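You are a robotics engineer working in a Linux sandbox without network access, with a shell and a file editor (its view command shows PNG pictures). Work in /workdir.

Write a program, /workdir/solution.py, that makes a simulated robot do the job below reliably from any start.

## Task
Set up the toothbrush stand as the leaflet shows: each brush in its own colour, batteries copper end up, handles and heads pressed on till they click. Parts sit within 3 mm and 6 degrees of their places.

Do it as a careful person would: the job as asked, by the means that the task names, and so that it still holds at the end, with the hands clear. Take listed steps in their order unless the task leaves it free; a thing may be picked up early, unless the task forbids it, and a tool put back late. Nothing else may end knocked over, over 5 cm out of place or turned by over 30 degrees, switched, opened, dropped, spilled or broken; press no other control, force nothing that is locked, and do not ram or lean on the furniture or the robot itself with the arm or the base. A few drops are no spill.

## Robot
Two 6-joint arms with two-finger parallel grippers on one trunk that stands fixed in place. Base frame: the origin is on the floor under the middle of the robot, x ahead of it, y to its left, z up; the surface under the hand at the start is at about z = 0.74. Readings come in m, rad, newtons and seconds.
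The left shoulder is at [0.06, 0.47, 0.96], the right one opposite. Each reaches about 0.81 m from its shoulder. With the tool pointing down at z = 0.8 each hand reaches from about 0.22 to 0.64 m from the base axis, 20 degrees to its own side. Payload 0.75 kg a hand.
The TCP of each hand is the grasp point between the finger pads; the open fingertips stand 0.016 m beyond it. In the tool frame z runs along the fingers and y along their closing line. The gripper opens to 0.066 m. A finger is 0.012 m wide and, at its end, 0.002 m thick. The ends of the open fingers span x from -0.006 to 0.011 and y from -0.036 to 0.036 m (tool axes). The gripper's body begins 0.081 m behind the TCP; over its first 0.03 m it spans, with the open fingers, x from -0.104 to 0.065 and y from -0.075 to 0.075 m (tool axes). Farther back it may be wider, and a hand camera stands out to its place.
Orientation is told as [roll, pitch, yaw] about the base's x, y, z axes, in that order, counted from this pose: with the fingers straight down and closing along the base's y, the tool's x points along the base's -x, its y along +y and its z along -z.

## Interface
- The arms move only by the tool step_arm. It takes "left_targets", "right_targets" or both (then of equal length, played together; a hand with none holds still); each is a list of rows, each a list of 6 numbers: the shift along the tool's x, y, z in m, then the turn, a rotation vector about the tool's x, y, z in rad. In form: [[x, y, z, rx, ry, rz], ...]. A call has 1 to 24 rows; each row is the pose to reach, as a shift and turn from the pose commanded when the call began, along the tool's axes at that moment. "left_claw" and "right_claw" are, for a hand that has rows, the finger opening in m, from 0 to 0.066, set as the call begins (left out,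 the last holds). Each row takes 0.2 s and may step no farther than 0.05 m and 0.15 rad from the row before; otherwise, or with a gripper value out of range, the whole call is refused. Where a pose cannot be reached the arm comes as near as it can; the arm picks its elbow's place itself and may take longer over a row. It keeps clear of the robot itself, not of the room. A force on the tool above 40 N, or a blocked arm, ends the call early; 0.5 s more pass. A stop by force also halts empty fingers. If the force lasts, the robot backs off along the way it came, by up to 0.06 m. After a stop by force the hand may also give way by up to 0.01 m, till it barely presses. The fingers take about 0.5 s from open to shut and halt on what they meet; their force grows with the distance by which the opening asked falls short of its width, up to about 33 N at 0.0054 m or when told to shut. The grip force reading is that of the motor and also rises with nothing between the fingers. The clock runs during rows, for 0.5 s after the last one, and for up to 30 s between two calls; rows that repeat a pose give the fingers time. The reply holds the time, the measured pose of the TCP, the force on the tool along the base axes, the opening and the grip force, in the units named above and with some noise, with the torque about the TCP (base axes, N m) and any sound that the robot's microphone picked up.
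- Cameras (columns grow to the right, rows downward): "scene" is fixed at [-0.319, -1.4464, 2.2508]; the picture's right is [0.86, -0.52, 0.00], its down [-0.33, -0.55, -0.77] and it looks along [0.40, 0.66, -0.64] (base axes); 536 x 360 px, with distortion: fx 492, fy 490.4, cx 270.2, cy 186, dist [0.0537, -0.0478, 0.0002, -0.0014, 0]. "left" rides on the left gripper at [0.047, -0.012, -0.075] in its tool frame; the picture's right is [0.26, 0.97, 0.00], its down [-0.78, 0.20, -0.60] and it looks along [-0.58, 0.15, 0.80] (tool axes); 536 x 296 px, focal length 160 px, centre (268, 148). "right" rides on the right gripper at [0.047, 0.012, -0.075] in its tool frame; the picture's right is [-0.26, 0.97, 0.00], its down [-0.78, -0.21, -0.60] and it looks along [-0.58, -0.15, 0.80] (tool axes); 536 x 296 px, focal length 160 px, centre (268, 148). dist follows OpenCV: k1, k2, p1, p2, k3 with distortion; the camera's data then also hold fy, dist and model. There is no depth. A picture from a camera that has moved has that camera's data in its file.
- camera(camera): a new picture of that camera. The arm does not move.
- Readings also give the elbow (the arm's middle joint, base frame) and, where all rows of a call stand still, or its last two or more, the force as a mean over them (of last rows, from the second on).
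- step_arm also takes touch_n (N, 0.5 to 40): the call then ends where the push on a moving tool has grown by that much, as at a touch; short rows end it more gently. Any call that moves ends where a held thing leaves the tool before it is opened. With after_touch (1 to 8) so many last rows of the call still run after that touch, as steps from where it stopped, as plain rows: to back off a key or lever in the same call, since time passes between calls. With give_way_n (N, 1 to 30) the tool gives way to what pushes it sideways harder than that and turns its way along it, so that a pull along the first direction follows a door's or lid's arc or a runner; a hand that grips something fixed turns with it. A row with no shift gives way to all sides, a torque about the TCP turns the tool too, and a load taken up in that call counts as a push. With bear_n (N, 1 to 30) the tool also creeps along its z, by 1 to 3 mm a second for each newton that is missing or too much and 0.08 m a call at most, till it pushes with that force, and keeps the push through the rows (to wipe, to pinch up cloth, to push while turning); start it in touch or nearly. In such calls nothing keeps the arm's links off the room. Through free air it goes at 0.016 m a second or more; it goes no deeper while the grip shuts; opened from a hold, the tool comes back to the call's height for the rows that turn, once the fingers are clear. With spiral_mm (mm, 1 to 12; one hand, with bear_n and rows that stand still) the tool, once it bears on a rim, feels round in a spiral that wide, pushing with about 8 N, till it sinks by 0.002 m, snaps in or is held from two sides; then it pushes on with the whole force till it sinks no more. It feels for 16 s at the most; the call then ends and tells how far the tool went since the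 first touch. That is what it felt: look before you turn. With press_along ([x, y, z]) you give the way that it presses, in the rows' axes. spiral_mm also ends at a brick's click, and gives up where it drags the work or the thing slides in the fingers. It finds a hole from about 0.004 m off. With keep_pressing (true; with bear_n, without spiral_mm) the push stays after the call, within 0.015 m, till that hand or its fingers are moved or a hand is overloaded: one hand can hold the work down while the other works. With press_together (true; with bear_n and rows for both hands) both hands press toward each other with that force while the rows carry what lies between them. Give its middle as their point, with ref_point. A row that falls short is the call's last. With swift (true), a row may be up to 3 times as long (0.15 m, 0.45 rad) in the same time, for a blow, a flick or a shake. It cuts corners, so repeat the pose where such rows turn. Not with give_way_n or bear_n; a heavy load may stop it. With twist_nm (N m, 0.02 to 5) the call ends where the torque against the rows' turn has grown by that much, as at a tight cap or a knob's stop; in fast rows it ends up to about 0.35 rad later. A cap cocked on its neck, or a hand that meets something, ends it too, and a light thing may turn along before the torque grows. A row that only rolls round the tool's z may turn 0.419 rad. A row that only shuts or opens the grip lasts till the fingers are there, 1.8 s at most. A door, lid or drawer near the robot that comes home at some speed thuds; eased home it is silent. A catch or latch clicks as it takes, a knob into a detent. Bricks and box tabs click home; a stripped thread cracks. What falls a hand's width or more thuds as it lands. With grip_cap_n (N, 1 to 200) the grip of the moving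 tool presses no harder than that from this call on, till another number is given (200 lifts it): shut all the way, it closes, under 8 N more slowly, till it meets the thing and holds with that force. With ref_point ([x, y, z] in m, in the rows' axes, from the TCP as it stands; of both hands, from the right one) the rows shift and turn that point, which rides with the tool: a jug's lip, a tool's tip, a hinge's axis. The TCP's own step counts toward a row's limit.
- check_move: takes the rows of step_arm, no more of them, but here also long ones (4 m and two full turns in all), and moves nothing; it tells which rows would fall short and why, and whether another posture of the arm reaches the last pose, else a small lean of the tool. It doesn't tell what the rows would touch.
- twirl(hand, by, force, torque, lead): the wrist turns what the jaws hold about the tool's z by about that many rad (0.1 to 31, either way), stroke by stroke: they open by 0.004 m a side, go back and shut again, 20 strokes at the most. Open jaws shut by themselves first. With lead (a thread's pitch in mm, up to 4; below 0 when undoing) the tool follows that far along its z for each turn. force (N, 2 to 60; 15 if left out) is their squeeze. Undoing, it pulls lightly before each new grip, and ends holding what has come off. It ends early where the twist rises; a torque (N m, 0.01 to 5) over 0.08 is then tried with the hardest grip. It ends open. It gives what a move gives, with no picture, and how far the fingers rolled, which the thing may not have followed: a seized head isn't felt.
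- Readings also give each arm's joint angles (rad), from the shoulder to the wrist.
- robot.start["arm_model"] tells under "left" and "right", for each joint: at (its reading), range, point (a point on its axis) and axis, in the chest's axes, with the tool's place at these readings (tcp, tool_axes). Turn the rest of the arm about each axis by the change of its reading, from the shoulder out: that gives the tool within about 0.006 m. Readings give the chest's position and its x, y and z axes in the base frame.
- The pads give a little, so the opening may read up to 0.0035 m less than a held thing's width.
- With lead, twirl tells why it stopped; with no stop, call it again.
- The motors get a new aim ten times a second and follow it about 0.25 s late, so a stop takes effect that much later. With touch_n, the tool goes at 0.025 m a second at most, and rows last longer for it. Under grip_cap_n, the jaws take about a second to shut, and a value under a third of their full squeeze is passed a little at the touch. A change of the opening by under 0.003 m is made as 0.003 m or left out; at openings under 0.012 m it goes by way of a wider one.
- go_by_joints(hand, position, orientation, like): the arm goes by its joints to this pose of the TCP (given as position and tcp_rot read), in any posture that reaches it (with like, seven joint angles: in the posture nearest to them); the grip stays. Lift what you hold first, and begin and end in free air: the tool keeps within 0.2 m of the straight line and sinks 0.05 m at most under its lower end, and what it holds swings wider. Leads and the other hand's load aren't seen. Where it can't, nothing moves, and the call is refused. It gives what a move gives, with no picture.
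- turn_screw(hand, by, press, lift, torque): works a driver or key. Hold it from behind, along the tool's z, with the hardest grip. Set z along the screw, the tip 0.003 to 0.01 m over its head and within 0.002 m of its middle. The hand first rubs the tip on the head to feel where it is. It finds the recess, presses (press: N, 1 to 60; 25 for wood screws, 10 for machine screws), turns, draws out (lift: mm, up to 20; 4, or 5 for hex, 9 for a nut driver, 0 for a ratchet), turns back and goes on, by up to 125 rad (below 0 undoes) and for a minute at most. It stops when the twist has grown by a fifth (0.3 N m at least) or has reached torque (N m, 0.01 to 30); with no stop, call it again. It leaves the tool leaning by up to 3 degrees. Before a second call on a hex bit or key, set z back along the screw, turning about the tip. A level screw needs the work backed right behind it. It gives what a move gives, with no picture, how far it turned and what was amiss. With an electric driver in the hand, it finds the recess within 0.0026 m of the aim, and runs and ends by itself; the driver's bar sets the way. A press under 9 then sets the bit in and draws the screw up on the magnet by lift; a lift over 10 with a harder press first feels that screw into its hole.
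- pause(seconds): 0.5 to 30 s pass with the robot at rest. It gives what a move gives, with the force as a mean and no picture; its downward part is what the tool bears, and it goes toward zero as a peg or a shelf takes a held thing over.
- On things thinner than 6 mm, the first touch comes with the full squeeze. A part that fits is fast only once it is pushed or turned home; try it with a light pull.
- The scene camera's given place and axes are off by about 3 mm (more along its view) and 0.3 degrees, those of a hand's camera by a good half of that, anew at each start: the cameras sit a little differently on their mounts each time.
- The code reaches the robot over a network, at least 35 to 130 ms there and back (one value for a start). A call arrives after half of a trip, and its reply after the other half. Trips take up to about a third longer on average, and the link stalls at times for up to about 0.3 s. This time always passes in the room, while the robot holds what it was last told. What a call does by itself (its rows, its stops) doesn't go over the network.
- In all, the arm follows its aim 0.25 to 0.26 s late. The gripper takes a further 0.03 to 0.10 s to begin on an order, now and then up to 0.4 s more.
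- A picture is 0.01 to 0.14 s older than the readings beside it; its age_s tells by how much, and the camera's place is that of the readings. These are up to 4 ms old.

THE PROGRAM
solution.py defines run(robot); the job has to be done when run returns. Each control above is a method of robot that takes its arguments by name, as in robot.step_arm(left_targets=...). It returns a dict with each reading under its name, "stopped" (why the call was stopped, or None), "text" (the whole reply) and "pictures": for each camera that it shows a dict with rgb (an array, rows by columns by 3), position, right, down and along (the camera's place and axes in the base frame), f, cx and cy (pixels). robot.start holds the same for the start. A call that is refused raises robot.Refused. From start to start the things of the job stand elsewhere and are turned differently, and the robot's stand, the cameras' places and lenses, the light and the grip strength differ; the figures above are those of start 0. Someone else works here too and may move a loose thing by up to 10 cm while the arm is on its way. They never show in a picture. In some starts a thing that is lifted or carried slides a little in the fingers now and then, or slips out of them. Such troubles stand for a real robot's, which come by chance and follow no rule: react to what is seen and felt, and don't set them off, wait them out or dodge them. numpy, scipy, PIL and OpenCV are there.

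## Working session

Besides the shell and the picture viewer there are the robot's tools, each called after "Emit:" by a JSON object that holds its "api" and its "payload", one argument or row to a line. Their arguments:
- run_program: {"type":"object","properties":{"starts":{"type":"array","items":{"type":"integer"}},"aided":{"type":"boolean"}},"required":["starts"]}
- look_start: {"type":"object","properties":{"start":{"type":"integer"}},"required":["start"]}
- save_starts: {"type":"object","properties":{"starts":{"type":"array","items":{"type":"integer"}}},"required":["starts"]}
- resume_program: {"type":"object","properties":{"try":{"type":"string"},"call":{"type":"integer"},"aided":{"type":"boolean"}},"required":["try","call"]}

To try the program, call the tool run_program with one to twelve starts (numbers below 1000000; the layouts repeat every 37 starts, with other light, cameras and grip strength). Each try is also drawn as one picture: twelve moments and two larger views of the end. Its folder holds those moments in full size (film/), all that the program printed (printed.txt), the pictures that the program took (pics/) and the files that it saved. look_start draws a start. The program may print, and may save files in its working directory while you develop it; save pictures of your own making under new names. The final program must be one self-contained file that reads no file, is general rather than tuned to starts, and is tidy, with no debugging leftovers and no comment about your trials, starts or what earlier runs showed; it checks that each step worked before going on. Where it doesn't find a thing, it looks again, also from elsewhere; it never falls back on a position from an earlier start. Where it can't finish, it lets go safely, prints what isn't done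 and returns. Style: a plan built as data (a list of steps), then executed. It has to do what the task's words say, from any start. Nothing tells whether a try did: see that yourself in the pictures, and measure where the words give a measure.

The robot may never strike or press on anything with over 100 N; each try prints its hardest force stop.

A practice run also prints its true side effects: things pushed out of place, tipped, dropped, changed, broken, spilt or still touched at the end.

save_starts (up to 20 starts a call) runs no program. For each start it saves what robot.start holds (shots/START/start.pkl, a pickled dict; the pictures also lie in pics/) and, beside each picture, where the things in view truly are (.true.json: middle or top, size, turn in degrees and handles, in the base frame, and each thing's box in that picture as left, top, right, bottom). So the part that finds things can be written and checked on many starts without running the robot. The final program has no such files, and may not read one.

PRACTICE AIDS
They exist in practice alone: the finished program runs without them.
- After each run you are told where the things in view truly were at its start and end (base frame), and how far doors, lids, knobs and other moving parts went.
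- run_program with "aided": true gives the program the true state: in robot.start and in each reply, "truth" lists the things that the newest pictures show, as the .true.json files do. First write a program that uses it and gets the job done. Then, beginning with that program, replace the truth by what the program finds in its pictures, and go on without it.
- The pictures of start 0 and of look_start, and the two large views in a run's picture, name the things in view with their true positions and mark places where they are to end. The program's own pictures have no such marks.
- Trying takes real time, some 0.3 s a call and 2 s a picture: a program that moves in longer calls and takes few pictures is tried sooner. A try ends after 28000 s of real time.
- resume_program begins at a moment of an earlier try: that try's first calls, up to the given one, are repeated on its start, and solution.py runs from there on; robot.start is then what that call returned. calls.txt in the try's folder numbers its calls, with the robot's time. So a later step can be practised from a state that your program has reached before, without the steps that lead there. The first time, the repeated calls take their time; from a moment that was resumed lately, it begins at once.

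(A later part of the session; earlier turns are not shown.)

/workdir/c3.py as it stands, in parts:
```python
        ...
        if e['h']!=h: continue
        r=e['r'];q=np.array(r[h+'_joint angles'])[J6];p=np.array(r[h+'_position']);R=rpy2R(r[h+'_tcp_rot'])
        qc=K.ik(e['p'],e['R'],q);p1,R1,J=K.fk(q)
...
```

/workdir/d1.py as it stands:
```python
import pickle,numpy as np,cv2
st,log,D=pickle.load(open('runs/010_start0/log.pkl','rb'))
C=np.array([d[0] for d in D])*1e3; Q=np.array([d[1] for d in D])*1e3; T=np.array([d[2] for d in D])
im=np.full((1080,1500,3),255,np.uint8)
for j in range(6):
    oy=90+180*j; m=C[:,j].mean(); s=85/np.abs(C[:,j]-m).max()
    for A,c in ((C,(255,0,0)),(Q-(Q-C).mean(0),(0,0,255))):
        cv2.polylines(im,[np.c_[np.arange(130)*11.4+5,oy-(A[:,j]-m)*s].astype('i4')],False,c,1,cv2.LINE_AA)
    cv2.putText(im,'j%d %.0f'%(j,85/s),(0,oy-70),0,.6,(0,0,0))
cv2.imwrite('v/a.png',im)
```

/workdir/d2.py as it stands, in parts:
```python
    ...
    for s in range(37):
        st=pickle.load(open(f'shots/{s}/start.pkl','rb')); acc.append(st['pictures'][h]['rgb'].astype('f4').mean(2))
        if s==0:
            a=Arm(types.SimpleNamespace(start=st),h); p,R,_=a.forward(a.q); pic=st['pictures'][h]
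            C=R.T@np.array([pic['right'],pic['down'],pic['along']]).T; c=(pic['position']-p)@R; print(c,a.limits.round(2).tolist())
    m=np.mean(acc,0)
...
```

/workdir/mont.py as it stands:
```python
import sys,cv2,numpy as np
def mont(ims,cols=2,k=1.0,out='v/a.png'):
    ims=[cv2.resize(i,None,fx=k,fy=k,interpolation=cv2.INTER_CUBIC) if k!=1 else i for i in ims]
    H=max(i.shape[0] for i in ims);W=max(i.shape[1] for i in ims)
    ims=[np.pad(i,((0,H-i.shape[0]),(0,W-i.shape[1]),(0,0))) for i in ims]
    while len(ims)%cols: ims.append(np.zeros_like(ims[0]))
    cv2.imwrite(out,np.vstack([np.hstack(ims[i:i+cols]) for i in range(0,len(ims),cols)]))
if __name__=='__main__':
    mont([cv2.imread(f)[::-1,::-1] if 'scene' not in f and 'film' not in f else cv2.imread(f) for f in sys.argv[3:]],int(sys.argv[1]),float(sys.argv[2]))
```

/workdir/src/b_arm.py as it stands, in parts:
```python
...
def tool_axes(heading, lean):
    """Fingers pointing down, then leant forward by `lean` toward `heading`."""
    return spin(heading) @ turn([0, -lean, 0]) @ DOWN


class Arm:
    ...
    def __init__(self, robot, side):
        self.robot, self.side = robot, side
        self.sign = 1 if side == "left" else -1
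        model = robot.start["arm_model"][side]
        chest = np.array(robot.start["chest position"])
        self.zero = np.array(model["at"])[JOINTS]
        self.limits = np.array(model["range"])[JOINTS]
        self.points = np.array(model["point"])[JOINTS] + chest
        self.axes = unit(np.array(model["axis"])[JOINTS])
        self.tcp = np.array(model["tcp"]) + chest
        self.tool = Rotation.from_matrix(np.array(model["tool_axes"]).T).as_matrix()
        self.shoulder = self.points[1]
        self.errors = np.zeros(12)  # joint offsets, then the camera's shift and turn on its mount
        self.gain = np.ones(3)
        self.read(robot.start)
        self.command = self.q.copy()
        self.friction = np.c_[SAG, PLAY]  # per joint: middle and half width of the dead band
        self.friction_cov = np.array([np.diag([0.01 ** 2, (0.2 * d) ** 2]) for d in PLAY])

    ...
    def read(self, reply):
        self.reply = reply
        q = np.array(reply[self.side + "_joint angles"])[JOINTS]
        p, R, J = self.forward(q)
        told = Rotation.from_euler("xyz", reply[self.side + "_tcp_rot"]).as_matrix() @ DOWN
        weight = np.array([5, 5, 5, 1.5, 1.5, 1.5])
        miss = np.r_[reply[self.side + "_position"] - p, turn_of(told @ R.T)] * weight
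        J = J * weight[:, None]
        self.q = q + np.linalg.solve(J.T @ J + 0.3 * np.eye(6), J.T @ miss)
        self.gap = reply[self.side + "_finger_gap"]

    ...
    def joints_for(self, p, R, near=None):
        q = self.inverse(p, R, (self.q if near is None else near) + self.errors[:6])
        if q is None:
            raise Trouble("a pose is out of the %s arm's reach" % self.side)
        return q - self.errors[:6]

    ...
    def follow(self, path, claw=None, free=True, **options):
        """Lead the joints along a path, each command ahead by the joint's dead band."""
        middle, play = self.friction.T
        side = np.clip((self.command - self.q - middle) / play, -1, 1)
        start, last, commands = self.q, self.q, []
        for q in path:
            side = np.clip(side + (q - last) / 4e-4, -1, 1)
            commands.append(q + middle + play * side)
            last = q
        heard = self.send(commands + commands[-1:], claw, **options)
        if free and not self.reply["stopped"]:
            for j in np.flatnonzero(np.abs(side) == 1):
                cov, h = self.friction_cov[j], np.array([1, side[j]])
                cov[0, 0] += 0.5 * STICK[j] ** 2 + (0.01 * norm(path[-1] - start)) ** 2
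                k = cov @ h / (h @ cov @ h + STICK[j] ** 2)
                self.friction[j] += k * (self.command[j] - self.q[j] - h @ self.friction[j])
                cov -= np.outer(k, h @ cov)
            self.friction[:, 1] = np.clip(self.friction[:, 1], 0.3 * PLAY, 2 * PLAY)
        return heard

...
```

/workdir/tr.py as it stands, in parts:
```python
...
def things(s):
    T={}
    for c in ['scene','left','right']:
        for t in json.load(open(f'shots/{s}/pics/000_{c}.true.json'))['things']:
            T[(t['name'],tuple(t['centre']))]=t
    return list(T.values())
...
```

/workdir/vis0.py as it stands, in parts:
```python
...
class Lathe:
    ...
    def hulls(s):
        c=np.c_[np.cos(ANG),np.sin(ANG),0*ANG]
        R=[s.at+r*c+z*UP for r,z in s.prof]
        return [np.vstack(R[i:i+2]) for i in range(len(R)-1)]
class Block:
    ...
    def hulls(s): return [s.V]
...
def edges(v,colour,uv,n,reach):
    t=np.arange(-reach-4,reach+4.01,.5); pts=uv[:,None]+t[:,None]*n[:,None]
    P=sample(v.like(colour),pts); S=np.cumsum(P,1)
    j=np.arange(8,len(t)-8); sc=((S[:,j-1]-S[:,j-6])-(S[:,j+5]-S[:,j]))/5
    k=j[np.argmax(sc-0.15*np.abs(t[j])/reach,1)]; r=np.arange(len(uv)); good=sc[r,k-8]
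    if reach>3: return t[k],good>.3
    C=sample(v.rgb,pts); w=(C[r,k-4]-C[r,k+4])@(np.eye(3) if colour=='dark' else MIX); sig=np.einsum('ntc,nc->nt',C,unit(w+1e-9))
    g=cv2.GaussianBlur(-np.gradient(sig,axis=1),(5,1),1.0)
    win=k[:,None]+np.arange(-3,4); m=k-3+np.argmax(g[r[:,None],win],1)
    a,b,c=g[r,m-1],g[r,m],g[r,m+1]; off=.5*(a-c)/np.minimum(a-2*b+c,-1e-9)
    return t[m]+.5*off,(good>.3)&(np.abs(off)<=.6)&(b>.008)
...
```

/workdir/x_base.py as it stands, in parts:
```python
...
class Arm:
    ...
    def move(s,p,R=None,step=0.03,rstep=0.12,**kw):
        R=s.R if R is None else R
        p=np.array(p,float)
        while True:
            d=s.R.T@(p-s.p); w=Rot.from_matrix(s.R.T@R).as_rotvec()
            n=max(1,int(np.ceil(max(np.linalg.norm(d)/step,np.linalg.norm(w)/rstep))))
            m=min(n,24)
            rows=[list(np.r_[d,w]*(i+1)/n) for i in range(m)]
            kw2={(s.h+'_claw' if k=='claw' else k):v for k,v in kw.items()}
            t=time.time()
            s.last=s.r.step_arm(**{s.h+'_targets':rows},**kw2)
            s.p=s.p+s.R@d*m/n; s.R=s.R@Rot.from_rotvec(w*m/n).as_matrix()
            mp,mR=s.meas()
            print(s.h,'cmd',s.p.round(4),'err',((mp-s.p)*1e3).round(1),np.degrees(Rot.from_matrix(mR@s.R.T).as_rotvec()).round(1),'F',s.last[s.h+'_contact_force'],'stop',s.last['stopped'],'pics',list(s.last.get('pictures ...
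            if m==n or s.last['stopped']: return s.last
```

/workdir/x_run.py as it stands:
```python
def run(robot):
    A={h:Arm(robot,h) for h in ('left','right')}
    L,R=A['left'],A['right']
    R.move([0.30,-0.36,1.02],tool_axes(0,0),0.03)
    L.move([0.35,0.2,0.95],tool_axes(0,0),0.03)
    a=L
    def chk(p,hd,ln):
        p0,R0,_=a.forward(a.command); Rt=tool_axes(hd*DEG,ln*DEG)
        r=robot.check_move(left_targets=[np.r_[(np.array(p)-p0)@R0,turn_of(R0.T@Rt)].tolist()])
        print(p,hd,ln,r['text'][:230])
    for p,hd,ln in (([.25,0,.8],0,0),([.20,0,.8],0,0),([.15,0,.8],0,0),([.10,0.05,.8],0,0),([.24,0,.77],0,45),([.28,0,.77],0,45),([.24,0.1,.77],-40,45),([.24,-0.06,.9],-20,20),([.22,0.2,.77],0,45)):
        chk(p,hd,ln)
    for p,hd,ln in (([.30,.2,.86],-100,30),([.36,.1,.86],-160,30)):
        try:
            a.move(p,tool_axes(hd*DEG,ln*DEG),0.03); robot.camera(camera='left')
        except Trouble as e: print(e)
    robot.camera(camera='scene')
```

View /workdir/v/a.png

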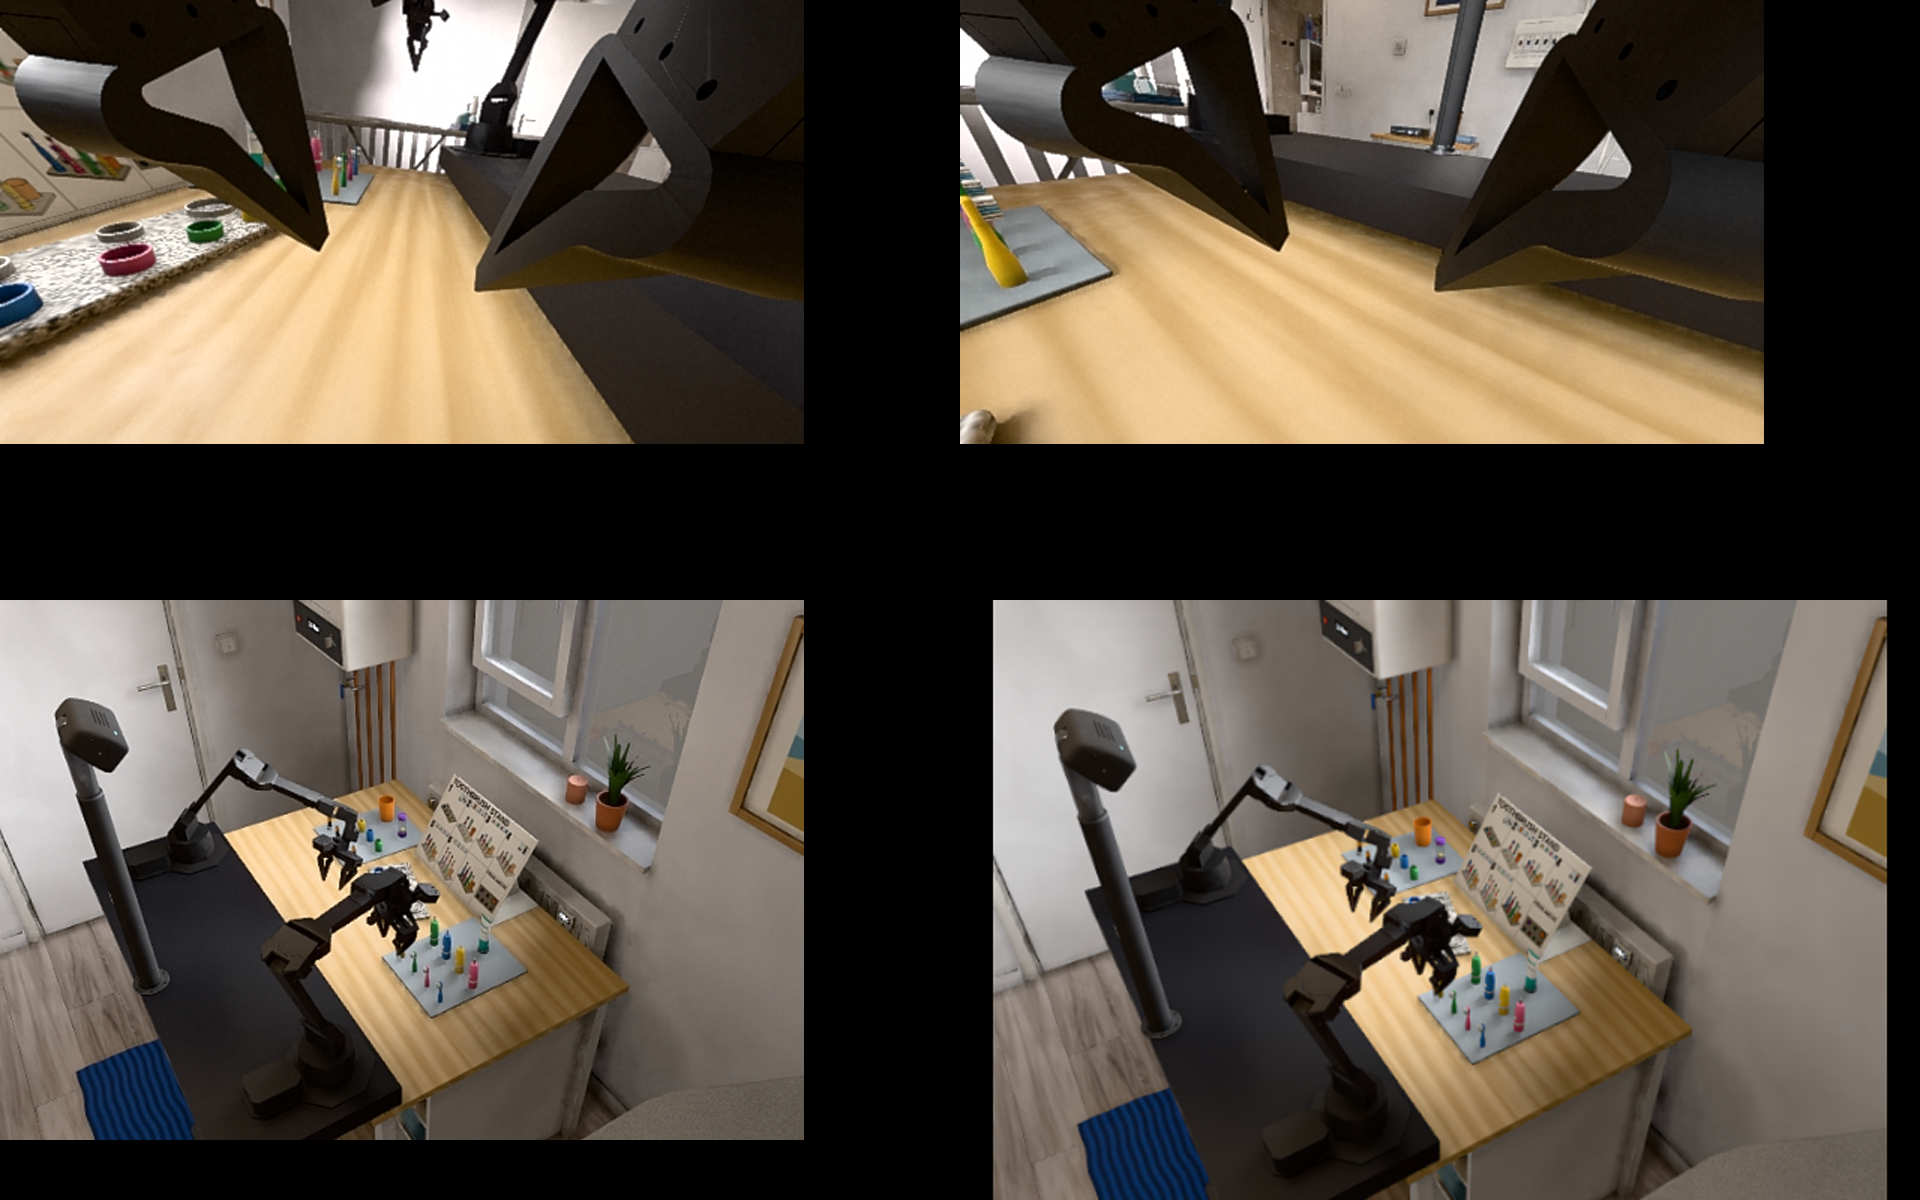

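```bash
cd /workdir && mkdir -p old && cp src/*.py old/ && mv bundle.py c1.* c2.py c3.py c4.py d1.py d2.py vis0.py x_base.py old/ 2>/dev/null
cat > src/a_head.py <<'EOF'
import cv2
import numpy as np
from scipy.spatial.transform import Rotation

MM = 0.001
DEG = np.pi / 180
UP = np.array([0.0, 0.0, 1.0])
FLAT = np.array([1.0, 1.0, 0.0])


class Trouble(Exception):
    """A step did not work."""


def turn(vector):
    return cv2.Rodrigues(np.asarray(vector, float))[0]


def turn_of(R):
    return Rotation.from_matrix(R).as_rotvec()


def spin(angle):
    return turn(UP * angle)


def unit(v):
    return v / (np.linalg.norm(v, axis=-1, keepdims=True) + 1e-12)


def norm(v):
    return float(np.linalg.norm(v))


def wrap(angle):
    return (angle + np.pi) % (2 * np.pi) - np.pi


def bearing(v):
    return float(np.arctan2(v[1], v[0]))


def skew(v):
    return np.array([[0, -v[2], v[1]], [v[2], 0, -v[0]], [-v[1], v[0], 0]])


def spread(shift, angle):
    """Six standard deviations from shifts in mm and turns in degrees."""
    return np.r_[np.broadcast_to(shift, 3) * MM, np.broadcast_to(angle, 3) * DEG]
EOF
cat > src/b_shapes.py <<'EOF'


# ---------------------------------------------------------------- shapes (given in mm)

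class Lathe:
    """A turned piece of one colour: radius against height."""

    def __init__(self, colour, profile, at=(0, 0, 0)):
        self.colour, self.profile, self.at = colour, np.array(profile) * MM, np.array(at) * MM
        a = np.linspace(0, 2 * np.pi, 24, endpoint=False)
        rings = [self.at + np.c_[r * np.cos(a), r * np.sin(a), z + 0 * a] for r, z in self.profile]
        self.hulls = np.array([np.vstack(pair) for pair in zip(rings, rings[1:])])
        self.middle = self.hulls.mean((0, 1))

    def outline(self, eye, step):
        """Points of the outline as seen from `eye`, and their outward normals."""
        eye = eye - self.at
        far, toward = np.hypot(*eye[:2]), bearing(eye)
        P = np.vstack([[0, self.profile[0, 1]], self.profile, [0, self.profile[-1, 1]]])
        runs = np.diff(P, axis=0)
        faces = unit(np.c_[runs[:, 1], -runs[:, 0]])
        rows = []
        for start, run, n in zip(P, runs, faces):
            cosine = (start[0] + n[1] / n[0] * (start[1] - eye[2])) / far if n[0] > 1e-3 else 1
            if abs(cosine) < 1:
                k = max(1, round(norm(run) / step))
                along = start + np.outer((np.arange(k) + 0.5) / k, run)
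                for a in toward + np.arccos(cosine), toward - np.arccos(cosine):
                    rows.append(np.c_[along, np.tile([*n, a], (k, 1))])
        for (r, z), m, n in zip(P[1:], faces, faces[1:]):
            if m[0] * n[1] > m[1] * n[0]:
                a = np.linspace(0, 2 * np.pi, max(8, int(2 * np.pi * r / step)), endpoint=False)
                sight = np.c_[far * np.cos(a - toward) - r, eye[2] - z + 0 * a]
                normal = unit(np.outer(abs(sight @ n), m) + np.outer(abs(sight @ m), n))
                rows.append(np.c_[r + 0 * a, z + 0 * a, normal, a][(sight @ m) * (sight @ n) < 0])
        r, z, nr, nz, a = np.vstack(rows).T
        return np.c_[r * np.cos(a), r * np.sin(a), z] + self.at, np.c_[nr * np.cos(a), nr * np.sin(a), nz]


class Block:
    """A convex stack of rectangles of one colour: half depth, half width and height of each."""

    def __init__(self, colour, levels, at=(0, 0, 0)):
        self.colour, self.at = colour, np.array(at) * MM
        corners = [(i * x, j * y, z) for x, y, z in levels for i in (1, -1) for j in (1, -1)]
        self.hulls = np.array([corners]) * MM + self.at
        self.middle = self.hulls.mean((0, 1))

    def outline(self, eye, step):
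        corners = self.hulls[0]
        rays, ahead = corners - eye, unit(self.middle - eye)
        across = unit(np.cross(ahead, [0.3, 0.5, 0.8]))
        flat = np.c_[rays @ across, rays @ np.cross(ahead, across)] / (rays @ ahead)[:, None]
        order = cv2.convexHull((flat * 1e3).astype("f4"), returnPoints=False)[:, 0]
        points, normals = [], []
        for i, j in zip(order, np.roll(order, 1)):
            k = max(1, int(norm(corners[i] - corners[j]) / step))
            n = unit(np.cross(rays[i], rays[j]))
            points.append(corners[i] + np.outer((np.arange(k) + 0.5) / k, corners[j] - corners[i]))
            normals.append(np.tile(-np.sign(n @ ahead) * n, (k, 1)))
        return np.vstack(points), np.vstack(normals)


# ---------------------------------------------------------------- the kit

TABLE, TRAY, SLAB = 0.74, 8 * MM, 17 * MM
RINGS = {"blue": (-38, 97.5), "pink": (-38, 32.5), "green": (-38, -32.5), "yellow": (-38, -97.5)}
REAR_RINGS = {"timer": (32, 90), "tube": (32, 5), "beaker": (32, -88)}


def pieces_of(kind, colour):
    """What a thing looks like. Its origin is under its middle and its front faces -x."""
    return {
        "stand": [Block("grey", [(68, 135, 5), (68, 135, 14), (65, 132, 17)])]
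        + [Lathe(c, [(15.8, 17), (15.8, 31)], (*at, 0)) for c, at in RINGS.items()],
        "timer": [Lathe("purple", [(15, 0), (15, 12.5)]), Lathe("purple", [(15, 72), (15, 85)])],
        "tube": [Lathe("teal", [(13.2, 10), (13.5, 45)]), Block("teal", [(1.5, 20.5, 119), (1, 20.5, 125)])],
        "beaker": [Lathe("orange", [(24, 0), (28.1, 81)])],
        "cup": [Lathe(colour, [(12, 0), (12.4, 33), (9.8, 33), (9.8, 43)])],
        "battery": [Lathe("black", [(7, 0), (7, 33.8)]), Lathe("copper", [(7, 33.8), (7, 49)])],
        "handle": [Lathe(colour, [(12.2, 0), (12.3, 54), (11.5, 72), (9.1, 85.5)])],
        "head": [Lathe(colour, [(6.8, 0), (6.9, 16), (6, 26), (4.1, 36), (3.1, 46), (3.2, 55)]),
                 Block(colour, [(2.2, 5.1, 56), (2.2, 5.1, 75)])],
    }[kind]
EOF
cat > src/c_belief.py <<'EOF'


# ---------------------------------------------------------------- what is known, and how well

class Belief:
    """One Kalman filter over the arms' errors, the cameras' mounts and the poses of all things."""

    def __init__(self):
        self.members, self.cov = [], np.zeros((0, 0))

    def add(self, member, sigma):
        member.slots = slice(len(self.cov), len(self.cov) + len(sigma))
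        self.members.append(member)
        self.cov = np.pad(self.cov, (0, len(sigma)))
        self.cov[member.slots, member.slots] = np.diag(np.square(sigma))

    def shift(self, step):
        for member in self.members:
            member.shift(step[member.slots])

    def save(self):
        return self.cov.copy(), [member.state() for member in self.members]

    def restore(self, saved):
        self.cov = saved[0].copy()
        for member, state in zip(self.members, saved[1]):
            member.__dict__.update(state)


class Body:
    """A rigid thing whose pose is kept relative to its parent: a hand, the stand or the room."""

    def __init__(self, belief, kind, colour=None):
        self.belief, self.kind, self.colour = belief, kind, colour
        self.name = "%s %s" % (colour, kind) if colour else kind
        self.pieces = pieces_of(kind, colour) if kind != "camera" else []
        self.parent, self.p, self.R, self.known = None, np.zeros(3), np.eye(3), False
        self.match, self.shown = 0.0, 0
        belief.add(self, spread(1, 1))

    def pose(self):
        if self.parent is None:
            return self.p, self.R
        p, R = self.parent.pose()
        return p + R @ self.p, R @ self.R

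    def yaw(self):
        return bearing(self.pose()[1][:, 0])

    def twist(self):
        """How the filter's numbers move this body, as a twist about the room's origin."""
        if self.parent is None:
            J, R = np.zeros((6, len(self.belief.cov))), np.eye(3)
        else:
            J, R = self.parent.twist(), self.parent.pose()[1]
        J[:, self.slots] = np.block([[R, skew(self.pose()[0]) @ R], [0 * R, R]])
        return J

    def shift(self, step):
        self.p, self.R = self.p + step[:3], turn(step[3:]) @ self.R

    def state(self):
        return {key: getattr(self, key) for key in ("parent", "p", "R", "known")}

    def put(self, p, R, sigma, parent=None, pivot=None):
        """Start afresh from a pose in the room."""
        origin, axes = (np.zeros(3), np.eye(3)) if parent is None else parent.pose()
        self.parent, self.p, self.R, self.known = parent, (p - origin) @ axes, axes.T @ R, True
        self.belief.cov[self.slots] = self.belief.cov[:, self.slots] = 0
        self.blur(sigma, pivot)

    def blur(self, sigma, pivot=None):
        """It may have moved by about `sigma`, turning about `pivot` (in its parent's frame)."""
        T = np.eye(6)
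        if pivot is not None:
            T[:3, 3:] = skew(pivot - self.p)
        self.belief.cov[self.slots, self.slots] += T @ np.diag(np.square(sigma) + 1e-10) @ T.T
EOF
cat > src/d_arm.py <<'EOF'


# ---------------------------------------------------------------- arms

DOWN = np.diag([-1.0, 1.0, -1.0])
JOINTS = [0, 1, 3, 4, 5, 6]
SAG = np.array([0, -12.5, 2, 0, -13, 0]) * 1e-3  # middle of each joint's dead band
PLAY = np.array([3.2, 19.5, 7.5, 3.0, 3.0, 3.0]) * 1e-3  # its half width
STICK = np.array([0.7, 1.5, 1.8, 2.5, 2.5, 2.5]) * 1e-3  # scatter of where a joint comes to rest
STIFFNESS = np.array([80, 80, 80, 10, 10, 10.0])
DRIFT = np.array([4, 4, 4, 5, 5, 5]) * 1e-3  # the share of the joints' errors that changes with posture
OPEN = 0.066


def tool_axes(heading, lean):
    """Fingers pointing down, then leant forward by `lean` toward `heading`."""
    return spin(heading) @ turn([0, -lean, 0]) @ DOWN


def camera_axes(picture):
    return Rotation.from_matrix(np.array([picture[k] for k in ("right", "down", "along")]).T).as_matrix()


class Arm:
    """One arm. It moves in true coordinates and makes up for its joints' errors and friction."""

    def __init__(self, robot, side, belief):
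        self.robot, self.side, self.belief = robot, side, belief
        self.sign = 1 if side == "left" else -1
        model = robot.start["arm_model"][side]
        chest = np.array(robot.start["chest position"])
        self.zero = np.array(model["at"])[JOINTS]
        self.limits = np.array(model["range"])[JOINTS]
        self.points = np.array(model["point"])[JOINTS] + chest
        self.axes = unit(np.array(model["axis"])[JOINTS])
        self.tcp = np.array(model["tcp"]) + chest
        self.tool = Rotation.from_matrix(np.array(model["tool_axes"]).T).as_matrix()
        self.shoulder = self.points[1]
        self.errors = np.zeros(12)  # lasting joint offsets, then those that drift
        belief.add(self, np.r_[[0.04] * 6, DRIFT])
        self.read(robot.start)
        self.command, self.seen_at = self.q.copy(), self.q.copy()
        self.friction = np.c_[SAG, PLAY]
        self.friction_cov = np.array([np.diag([0.01 ** 2, (0.2 * d) ** 2]) for d in PLAY])
        picture, (p, R) = robot.start["pictures"][side], self.pose()
        self.mount = (picture["position"] - p) @ R, R.T @ camera_axes(picture)
        self.camera = Body(belief, "camera")
        self.camera.put(np.array(picture["position"]), camera_axes(picture), spread(1.7, 0.2), self)
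        self.gain, self.held = np.ones(3), None

    def forward(self, q):
        R, t, axes, points = np.eye(3), np.zeros(3), np.empty((6, 3)), np.empty((6, 3))
        for j, angle in enumerate(q - self.zero):
            axes[j], points[j] = R @ self.axes[j], R @ self.points[j] + t
            R = R @ turn(self.axes[j] * angle)
            t = points[j] - R @ self.points[j]
        p = R @ self.tcp + t
        return p, R @ self.tool, np.vstack([np.cross(axes, p - points).T, axes.T])

    def true(self, q):
        return self.forward(q + self.errors[:6] + self.errors[6:])

    def pose(self):
        return self.true(self.q)[:2]

    def twist(self):
        p, _, J = self.true(self.q)
        J[:3] += skew(p) @ J[3:]
        full = np.zeros((6, len(self.belief.cov)))
        full[:, self.slots] = np.hstack([J, J])
        return full

    def shift(self, step):
        self.errors = self.errors + step

    def state(self):
        return {"errors": self.errors}

    def drift(self):
        """Forget the part of the errors that belongs to the posture last seen from."""
        keep = 0.97 * np.exp(-norm(self.q - self.seen_at) / 1.5)
        slots, cov = np.arange(self.slots.start + 6, self.slots.stop), self.belief.cov
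        cov[slots] *= keep
        cov[:, slots] *= keep
        cov[slots, slots] += (1 - keep ** 2) * DRIFT ** 2
        self.errors, self.seen_at = self.errors * np.repeat([1, keep], 6), self.q

    def joints_for(self, p, R, near=None):
        """Joint readings that put the TCP at a pose (elbow up, wrist bent down), or None."""
        q = near
        if q is None:
            toward = bearing(p - 0.2 * R[:, 2] - self.shoulder)
            q = np.array([toward, 0.5, 1.5, 0, 1.2, wrap(toward - bearing(R[:, 1]) + np.pi / 2)])
        for _ in range(25):
            p1, R1, J = self.true(q)
            miss = np.r_[p - p1, 0.3 * cv2.Rodrigues(R @ R1.T)[0].ravel()]
            if norm(miss) < 3e-5:
                return q
            J[3:] *= 0.3
            step = np.linalg.solve(J.T @ J + 1e-5 * np.eye(6), J.T @ miss)
            q = np.clip(q + step / max(1, norm(step) / 0.5), *self.limits.T)
        return None

    def locate(self, q, p, R, trust):
        """Refine rounded joint readings with the tool pose that the robot derives from them."""
        p1, R1, J = self.forward(q)
        weight = np.array([5, 5, 5, 1.5, 1.5, 1.5])
        miss, J = np.r_[p - p1, turn_of(R @ R1.T)] * weight, J * weight[:, None]
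        self.q = q + np.linalg.solve(J.T @ J + trust * np.eye(6), J.T @ miss)

    def read(self, reply):
        self.reply, self.gap = reply, reply[self.side + "_finger_gap"]
        R = Rotation.from_euler("xyz", reply[self.side + "_tcp_rot"]).as_matrix() @ DOWN
        self.locate(np.array(reply[self.side + "_joint angles"])[JOINTS], reply[self.side + "_position"], R, 0.3)

    def picture(self):
        picture = self.robot.camera(camera=self.side)["pictures"][self.side]
        R = camera_axes(picture) @ self.mount[1].T
        self.locate(self.q, picture["position"] - R @ self.mount[0], R, 0.02)
        self.drift()
        return picture

    def send(self, commands, claw=None, **options):
        """Play joint commands as rows of step_arm. Returns what the robot told."""
        path, poses = [self.command], [self.forward(self.command)]
        for q in commands:
            (p0, R0, _), (p1, R1, _) = poses[-1], self.forward(q)
            n = int(max(norm(p1 - p0) / 0.042, norm(turn_of(R1 @ R0.T)) / 0.13)) + 1
            path += list(np.linspace(path[-1], q, n + 1)[1:])
            poses += [self.forward(q) for q in path[-n:]]
        if claw is not None:
            options[self.side + "_claw"] = float(np.clip(claw, 0, OPEN))
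        told = ""
        for i in range(1, len(path), 24):
            p0, R0, _ = poses[i - 1]
            rows = [np.r_[(p - p0) @ R0, turn_of(R0.T @ R)].tolist() for p, R, _ in poses[i:i + 24]]
            self.read(self.robot.step_arm(**{self.side + "_targets": rows}, **options))
            self.command = path[i:i + 24][-1]
            told += self.reply["text"]
            if self.reply["stopped"]:
                self.command = self.q + self.friction[:, 0]
                self.friction_cov[:, 0, 0] += self.friction[:, 1] ** 2
                break
        return told

    def follow(self, path, claw=None, force=None, **options):
        """Lead the joints along a path, each command ahead by the joint's dead band.

        With `force` (one for each pose, or one for all) the commands also lie so far beyond
        the path that the tool pushes with that force.
        """
        middle, play = self.friction.T
        side = np.clip((self.command - self.q - middle) / play, -1, 1)
        start, last, commands = self.q, self.q, []
        for q in path:
            side = np.clip(side + (q - last) / 4e-4, -1, 1)
            commands.append(q + middle + play * side)
            last = q
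        if force is not None:
            forces = np.broadcast_to(force, (len(path), 3))
            commands = [c + self.bend(q, f) for c, q, f in zip(commands, path, forces)]
        told = self.send(commands + commands[-1:], claw, **options)
        if force is None and not self.reply["stopped"]:
            self.learn_friction(side, norm(last - start))
        return told

    def bend(self, q, force):
        """How far the joints give under a force along the line through the tool or what it holds."""
        p, R, J = self.true(q)
        lever = R @ self.held.p if self.held else np.zeros(3)
        return J.T @ np.r_[force, np.cross(lever, force)] / STIFFNESS

    def learn_friction(self, side, travel):
        for j in np.flatnonzero(np.abs(side) == 1):
            cov, h = self.friction_cov[j], np.array([1, side[j]])
            cov[0, 0] += 0.1 * STICK[j] ** 2 + (0.01 * travel) ** 2
            gain = cov @ h / (h @ cov @ h + STICK[j] ** 2)
            self.friction[j] += gain * (self.command[j] - self.q[j] - h @ self.friction[j])
            cov -= np.outer(gain, h @ cov)
        self.friction[:, 1] = np.clip(self.friction[:, 1], 0.3 * PLAY, 2 * PLAY)

    def line(self, p, R, step=0.02, start=None):
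        """The joint path along a straight line."""
        q = self.q if start is None else start
        p0, R0, _ = self.true(q)
        w = turn_of(R @ R0.T)
        n, path = int(max(norm(p - p0) / step, norm(w) / (5 * step))) + 1, []
        for t in np.arange(1, n + 1) / n:
            q = self.joints_for(p0 + t * (p - p0), turn(t * w) @ R0, q)
            if q is None:
                raise Trouble("a pose is out of the %s arm's reach" % self.side)
            path.append(q)
        return path

    def move(self, p, R=None, step=0.02, **options):
        return self.follow(self.line(p, self.pose()[1] if R is None else R, step), **options)

    def grip(self, opening, **options):
        self.send([self.q + self.friction[:, 0]] * 4, opening, **options)
EOF
cat > src/e_see.py <<'EOF'


# ---------------------------------------------------------------- seeing

# hue, half width of the hue and least saturation
HUES = {"blue": (210, 25, 0.45), "pink": (340, 20, 0.4), "green": (125, 35, 0.4), "yellow": (48, 10, 0.72),
        "orange": (25, 10, 0.75), "purple": (275, 22, 0.35), "teal": (172, 14, 0.45), "copper": (32, 12, 0.4)}
CHROMA = np.eye(3) - 0.98 / 3
FINGER = np.array([(x, y, z) for z, xs, ys in ((16, (-2, 9.5), (0, 2)), (-68, (-18, 35), (0, 24)))
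                   for x in xs for y in ys]) * MM


def ramp(x, width):
    return np.clip(x / width * 0.5 + 0.5, 0, 1)


def sample(image, uv):
    uv = uv.astype("f4")
    return cv2.remap(image, uv[..., 0], uv[..., 1], cv2.INTER_LINEAR, borderMode=cv2.BORDER_REPLICATE)


class View:
    """A picture from a hand camera."""

    def __init__(self, arm, picture):
        self.arm, self.picture, self.f = arm, picture, picture["f"]
        self.centre = np.array([picture["cx"], picture["cy"]]) - 0.5
        self.size = np.array(picture["rgb"].shape[1::-1])
        self.balance()
        self.aim()
        p, R = arm.pose()
        self.fingers = np.zeros(self.size[::-1], np.uint8)
        for side in (1, -1):
            self.fill(self.fingers, p + (FINGER + [0, arm.gap / 2, 0]) * [1, side, 1] @ R.T, 1)

    def balance(self):
        self.rgb = (self.picture["rgb"] / 255 * self.arm.gain).astype("f4")
        self.hsv, self.maps = cv2.cvtColor(self.rgb, cv2.COLOR_RGB2HSV), {}

    def aim(self):
        self.p, self.R = self.arm.camera.pose()

    def project(self, points):
        d = (points - self.p) @ self.R
        return d[..., :2] / np.maximum(d[..., 2:], 1e-3) * self.f + self.centre

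    def ground(self, uv, z):
        """Where the rays through pixels meet a height."""
        rays = np.c_[(uv - self.centre) / self.f, np.ones(len(uv))] @ self.R.T
        return self.p + rays * (z - self.p[2]) / np.minimum(rays[:, 2:], -1e-3)

    def inside(self, uv, border=3):
        return ((uv > border) & (uv < self.size - 1 - border)).all(-1)

    def fill(self, image, points, value):
        corners = (np.clip(self.project(points), -2e3, 2e3) * 16).astype("i4")
        cv2.fillConvexPoly(image, cv2.convexHull(corners), value, shift=4)

    def like(self, colour):
        """For each pixel, how much it is of that colour."""
        if colour not in self.maps:
            hue, saturation, value = self.hsv.transpose(2, 0, 1)
            if colour == "grey":
                like = ramp(0.3 - saturation, 0.1)
            elif colour == "black":
                like = ramp(0.2 - value, 0.08)
            else:
                middle, width, least = HUES[colour]
                like = ramp(width - abs((hue - middle + 180) % 360 - 180), 4)
                like = like * ramp(saturation - least, 0.1) * ramp(value - 0.1, 0.04)
            self.maps[colour] = like.astype("f4")
        return self.maps[colour]

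    def paint(self, bodies):
        """The pieces in view from far to near, and a picture of their numbers."""
        layers = []
        for body in bodies:
            p, R = body.pose()
            for piece in body.pieces:
                offset = p + R @ piece.middle - self.p
                if piece.colour == "grey":
                    layers.append((9, body, piece, p, R))
                elif offset @ self.R[:, 2] > 0.03 and self.inside(self.project(offset + self.p), -80):
                    far = norm(offset[:2]) + 0.1 * abs(offset[2]) - (body.parent is self.arm)
                    layers.append((far, body, piece, p, R))
        layers = [layer[1:] for layer in sorted(layers, key=lambda layer: -layer[0])]
        numbers = np.full(self.size[::-1], -1, np.int16)
        for k, (_, piece, p, R) in enumerate(layers):
            for hull in p + piece.hulls @ R.T:
                if ((hull - self.p) @ self.R[:, 2]).max() > 0.01:
                    self.fill(numbers, hull, k)
        numbers[self.fingers > 0] = len(layers)
        return layers, numbers

    def outlines(self, bodies):
        """The visible outline of each piece: points on its body, their pixels and their normals there."""
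        layers, numbers = self.paint(bodies)
        colours = np.array([piece.colour for _, piece, _, _ in layers] + ["finger", ""])
        for k, (body, piece, p, R) in enumerate(layers):
            step = (4 if piece.colour == "grey" else 1.5) * norm(p + R @ piece.middle - self.p) / self.f
            points, normals = piece.outline((self.p - p) @ R, step)
            uv, normals = self.project(p + points @ R.T), unit((normals @ R.T @ self.R)[:, :2])
            keep = self.inside(uv, 4) & ((points[:, 2] > 5.1 * MM) | (piece.colour != "grey"))
            points, uv, normals = points[keep], uv[keep], normals[keep]
            outer, inner = (numbers[tuple(np.rint(uv + t * normals).astype(int).T[::-1])] for t in (2.5, -1))
            keep = (outer < k) & (colours[outer] != piece.colour) & ((inner <= k) | (colours[inner] == piece.colour))
            if keep.sum() > 2:
                yield body, piece, points[keep], uv[keep], normals[keep]

    def edges(self, colour, uv, normals, reach):
        """How far out along each normal the colour ends, and whether it does so clearly."""
        t, rows = np.arange(-reach - 4, reach + 4.01, 0.5), np.arange(len(uv))
        across = uv[:, None] + t[:, None] * normals[:, None]
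        total, j = np.cumsum(sample(self.like(colour), across), 1), np.arange(8, len(t) - 8)
        drop = (total[:, j - 1] - total[:, j - 6] - total[:, j + 5] + total[:, j]) / 5
        k = j[np.argmax(drop - 0.15 * abs(t[j]) / reach, 1)]
        clear = drop[rows, k - 8] > 0.3
        if reach > 3:
            return t[k], clear
        rgb = sample(self.rgb, across)
        change = (rgb[rows, k - 4] - rgb[rows, k + 4]) @ (np.eye(3) if colour == "black" else CHROMA)
        slope = cv2.GaussianBlur(-np.gradient(np.einsum("ntc,nc->nt", rgb, unit(change)), axis=1), (5, 1), 1.0)
        k = k - 3 + np.argmax(slope[rows[:, None], k[:, None] + np.arange(-3, 4)], 1)
        a, b, c = (slope[rows, k + i] for i in (-1, 0, 1))
        finer = 0.5 * (a - c) / np.minimum(a - 2 * b + c, -1e-9)
        return t[k] + 0.5 * finer, clear & (abs(finer) <= 0.6) & (b > 0.008)

    def fit(self, bodies, ignore=(), reaches=(7, 4, 2, 2)):
        """Update the belief so that the bodies' outlines lie on the picture's edges; rate each body."""
        belief = self.arm.belief
        prior, moved = np.linalg.inv(belief.cov), np.zeros(len(belief.cov))
        for reach in reaches:
            marks = {}
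            for body, piece, points, uv, normals in self.outlines(bodies):
                if body not in ignore:
                    out, clear = self.edges(piece.colour, uv, normals, reach)
                    marks.setdefault(body, []).append((piece, points, uv + out[:, None] * normals, normals, clear))
            camera = self.arm.camera.twist()
            twists = {body: body.twist() - camera for body in marks}
            for scale in (0.6 * reach, 0.35 * reach):
                H, g = prior.copy(), -prior @ moved
                for body, twist in twists.items():
                    h, b = self.evidence(body, marks[body], scale)
                    H += twist.T @ h @ twist
                    g += twist.T @ b
                step = np.linalg.solve(H, g)
                belief.shift(step)
                moved += step
                self.aim()
        belief.cov = np.linalg.inv(H)
        belief.cov = (belief.cov + belief.cov.T) / 2
        for body in bodies:
            if body not in marks and body not in ignore:
                body.match, body.shown = 0.0, 0

    def evidence(self, body, marks, scale):
        """What a body's edges tell about its twist relative to the camera."""
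        (p, R), H, g, hits = body.pose(), np.zeros((6, 6)), np.zeros(6), []
        for piece, points, uv, normals, clear in marks:
            points = p + points @ R.T
            d = (points - self.p) @ self.R
            miss = ((uv - self.project(points)) * normals).sum(1)
            G = np.c_[normals, -(normals * d[:, :2]).sum(1) / d[:, 2]] * self.f / d[:, 2:] @ self.R.T
            J = np.c_[G, np.cross(points, G), np.ones(len(G))]  # the last unknown: the piece looks swollen
            weight = clear / (1 + (miss / scale) ** 2) ** 2 * 2.0 / (1 + len(G) / 60)
            h, b = J.T @ (J * weight[:, None]), J.T @ (weight * miss)
            k = h[:6, 6] / (h[6, 6] + 0.25 ** -2)
            H += h[:6, :6] - np.outer(k, h[6, :6])
            g += b[:6] - k * b[6]
            if piece.colour != "grey":
                hits += list(clear & (abs(miss) < 1.2))
        body.match, body.shown = (np.mean(hits) if hits else 0.0), len(hits)
        return H, g
EOF
cat > t1.py <<'EOF'
import pickle,types,glob,time,sys
for f in sorted(glob.glob('src/[a-e]_*.py')): exec(open(f).read())
from tr import things
from mont import mont
def draw(v,bodies,k=2):
    im=cv2.resize(v.picture['rgb'][...,::-1],None,fx=k,fy=k,interpolation=cv2.INTER_CUBIC)
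    for b,pc,X,uv,n in v.outlines(bodies):
        for q in uv: cv2.circle(im,tuple(np.rint((q+.5)*k-.5).astype(int)),0,(255,255,255),-1)
    im[cv2.resize(cv2.Canny(v.fingers*255,10,10),None,fx=k,fy=k)>200]=(0,0,255)
    return im[::-1,::-1]
if __name__=='__main__':
  for run in sorted(glob.glob('runs/008_*'))+['runs/010_start0']:
    L=pickle.load(open(run+'/log.pkl','rb')); st,log=L[:2]
    print(run,[(e['h'][0],e['tag']) for e in log][:14])
EOF
python3 t1.py
```

```text
runs/008_start1 [('r', 'tray'), ('l', 'tray'), ('l', 'stand'), ('l', 'stand'), ('l', 'stand'), ('l', 'stand'), ('l', 'stand'), ('l', 'tray'), ('l', 'tray'), ('r', 'stand'), ('r', 'stand'), ('r', 'stand'), ('r', 'stand'), ('r', 'stand')]
runs/008_start13 [('r', 'tray'), ('l', 'tray'), ('l', 'stand'), ('l', 'stand'), ('l', 'stand'), ('l', 'stand'), ('l', 'stand'), ('l', 'tray'), ('l', 'tray'), ('r', 'stand'), ('r', 'stand'), ('r', 'stand'), ('r', 'stand'), ('r', 'stand')]
runs/008_start20 [('r', 'tray'), ('l', 'tray'), ('l', 'stand'), ('l', 'stand'), ('l', 'stand'), ('l', 'stand'), ('l', 'stand'), ('l', 'tray'), ('l', 'tray'), ('r', 'stand'), ('r', 'stand'), ('r', 'stand'), ('r', 'stand'), ('r', 'stand')]
runs/008_start27 [('r', 'tray'), ('l', 'tray'), ('l', 'stand'), ('l', 'stand'), ('l', 'stand'), ('l', 'stand'), ('l', 'stand'), ('l', 'tray'), ('l', 'tray'), ('r', 'stand'), ('r', 'stand'), ('r', 'stand'), ('r', 'stand'), ('r', 'stand')]
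runs/008_start28 [('r', 'tray'), ('l', 'tray'), ('l', 'stand'), ('l', 'stand'), ('l', 'stand'), ('l', 'stand'), ('l', 'stand'), ('l', 'tray'), ('l', 'tray'), ('r', 'stand'), ('r', 'stand'), ('r', 'stand'), ('r', 'stand'), ('r', 'stand')]
runs/008_start8 [('r', 'tray'), ('l', 'tray'), ('l', 'stand'), ('l', 'stand'), ('l', 'stand'), ('l', 'stand'), ('l', 'stand'), ('l', 'tray'), ('l', 'tray'), ('r', 'stand'), ('r', 'stand'), ('r', 'stand'), ('r', 'stand'), ('r', 'stand')]
runs/010_start0 [('l', 'stand'), ('l', 'stand'), ('l', 'stand'), ('l', 'stand'), ('l', 'stand'), ('l', 'tray'), ('l', 'tray'), ('l', 'tray'), ('l', 'tray'), ('l', 'tray'), ('l', 'tray'), ('l', 'tray'), ('l', 'tray'), ('l', 'tray')]
```

```bash
cd /workdir && ls . src old && wc -l src/*.py
```

```text
.:
kin0.py
mont.py
old
pics
runs
shots
solution.py
src
start0
t1.py
topview.py
tr.py
up.py
v
x_run.py

old:
a_head.py
b_arm.py
bundle.py
c1.pkl
c1.py
c2.py
c3.py
c4.py
d1.py
d2.py
vis0.py
x_base.py

src:
a_head.py
b_arm.py
b_shapes.py
c_belief.py
d_arm.py
e_see.py
   49 src/a_head.py
  149 src/b_arm.py
   84 src/b_shapes.py
   77 src/c_belief.py
  199 src/d_arm.py
  173 src/e_see.py
  731 total
```

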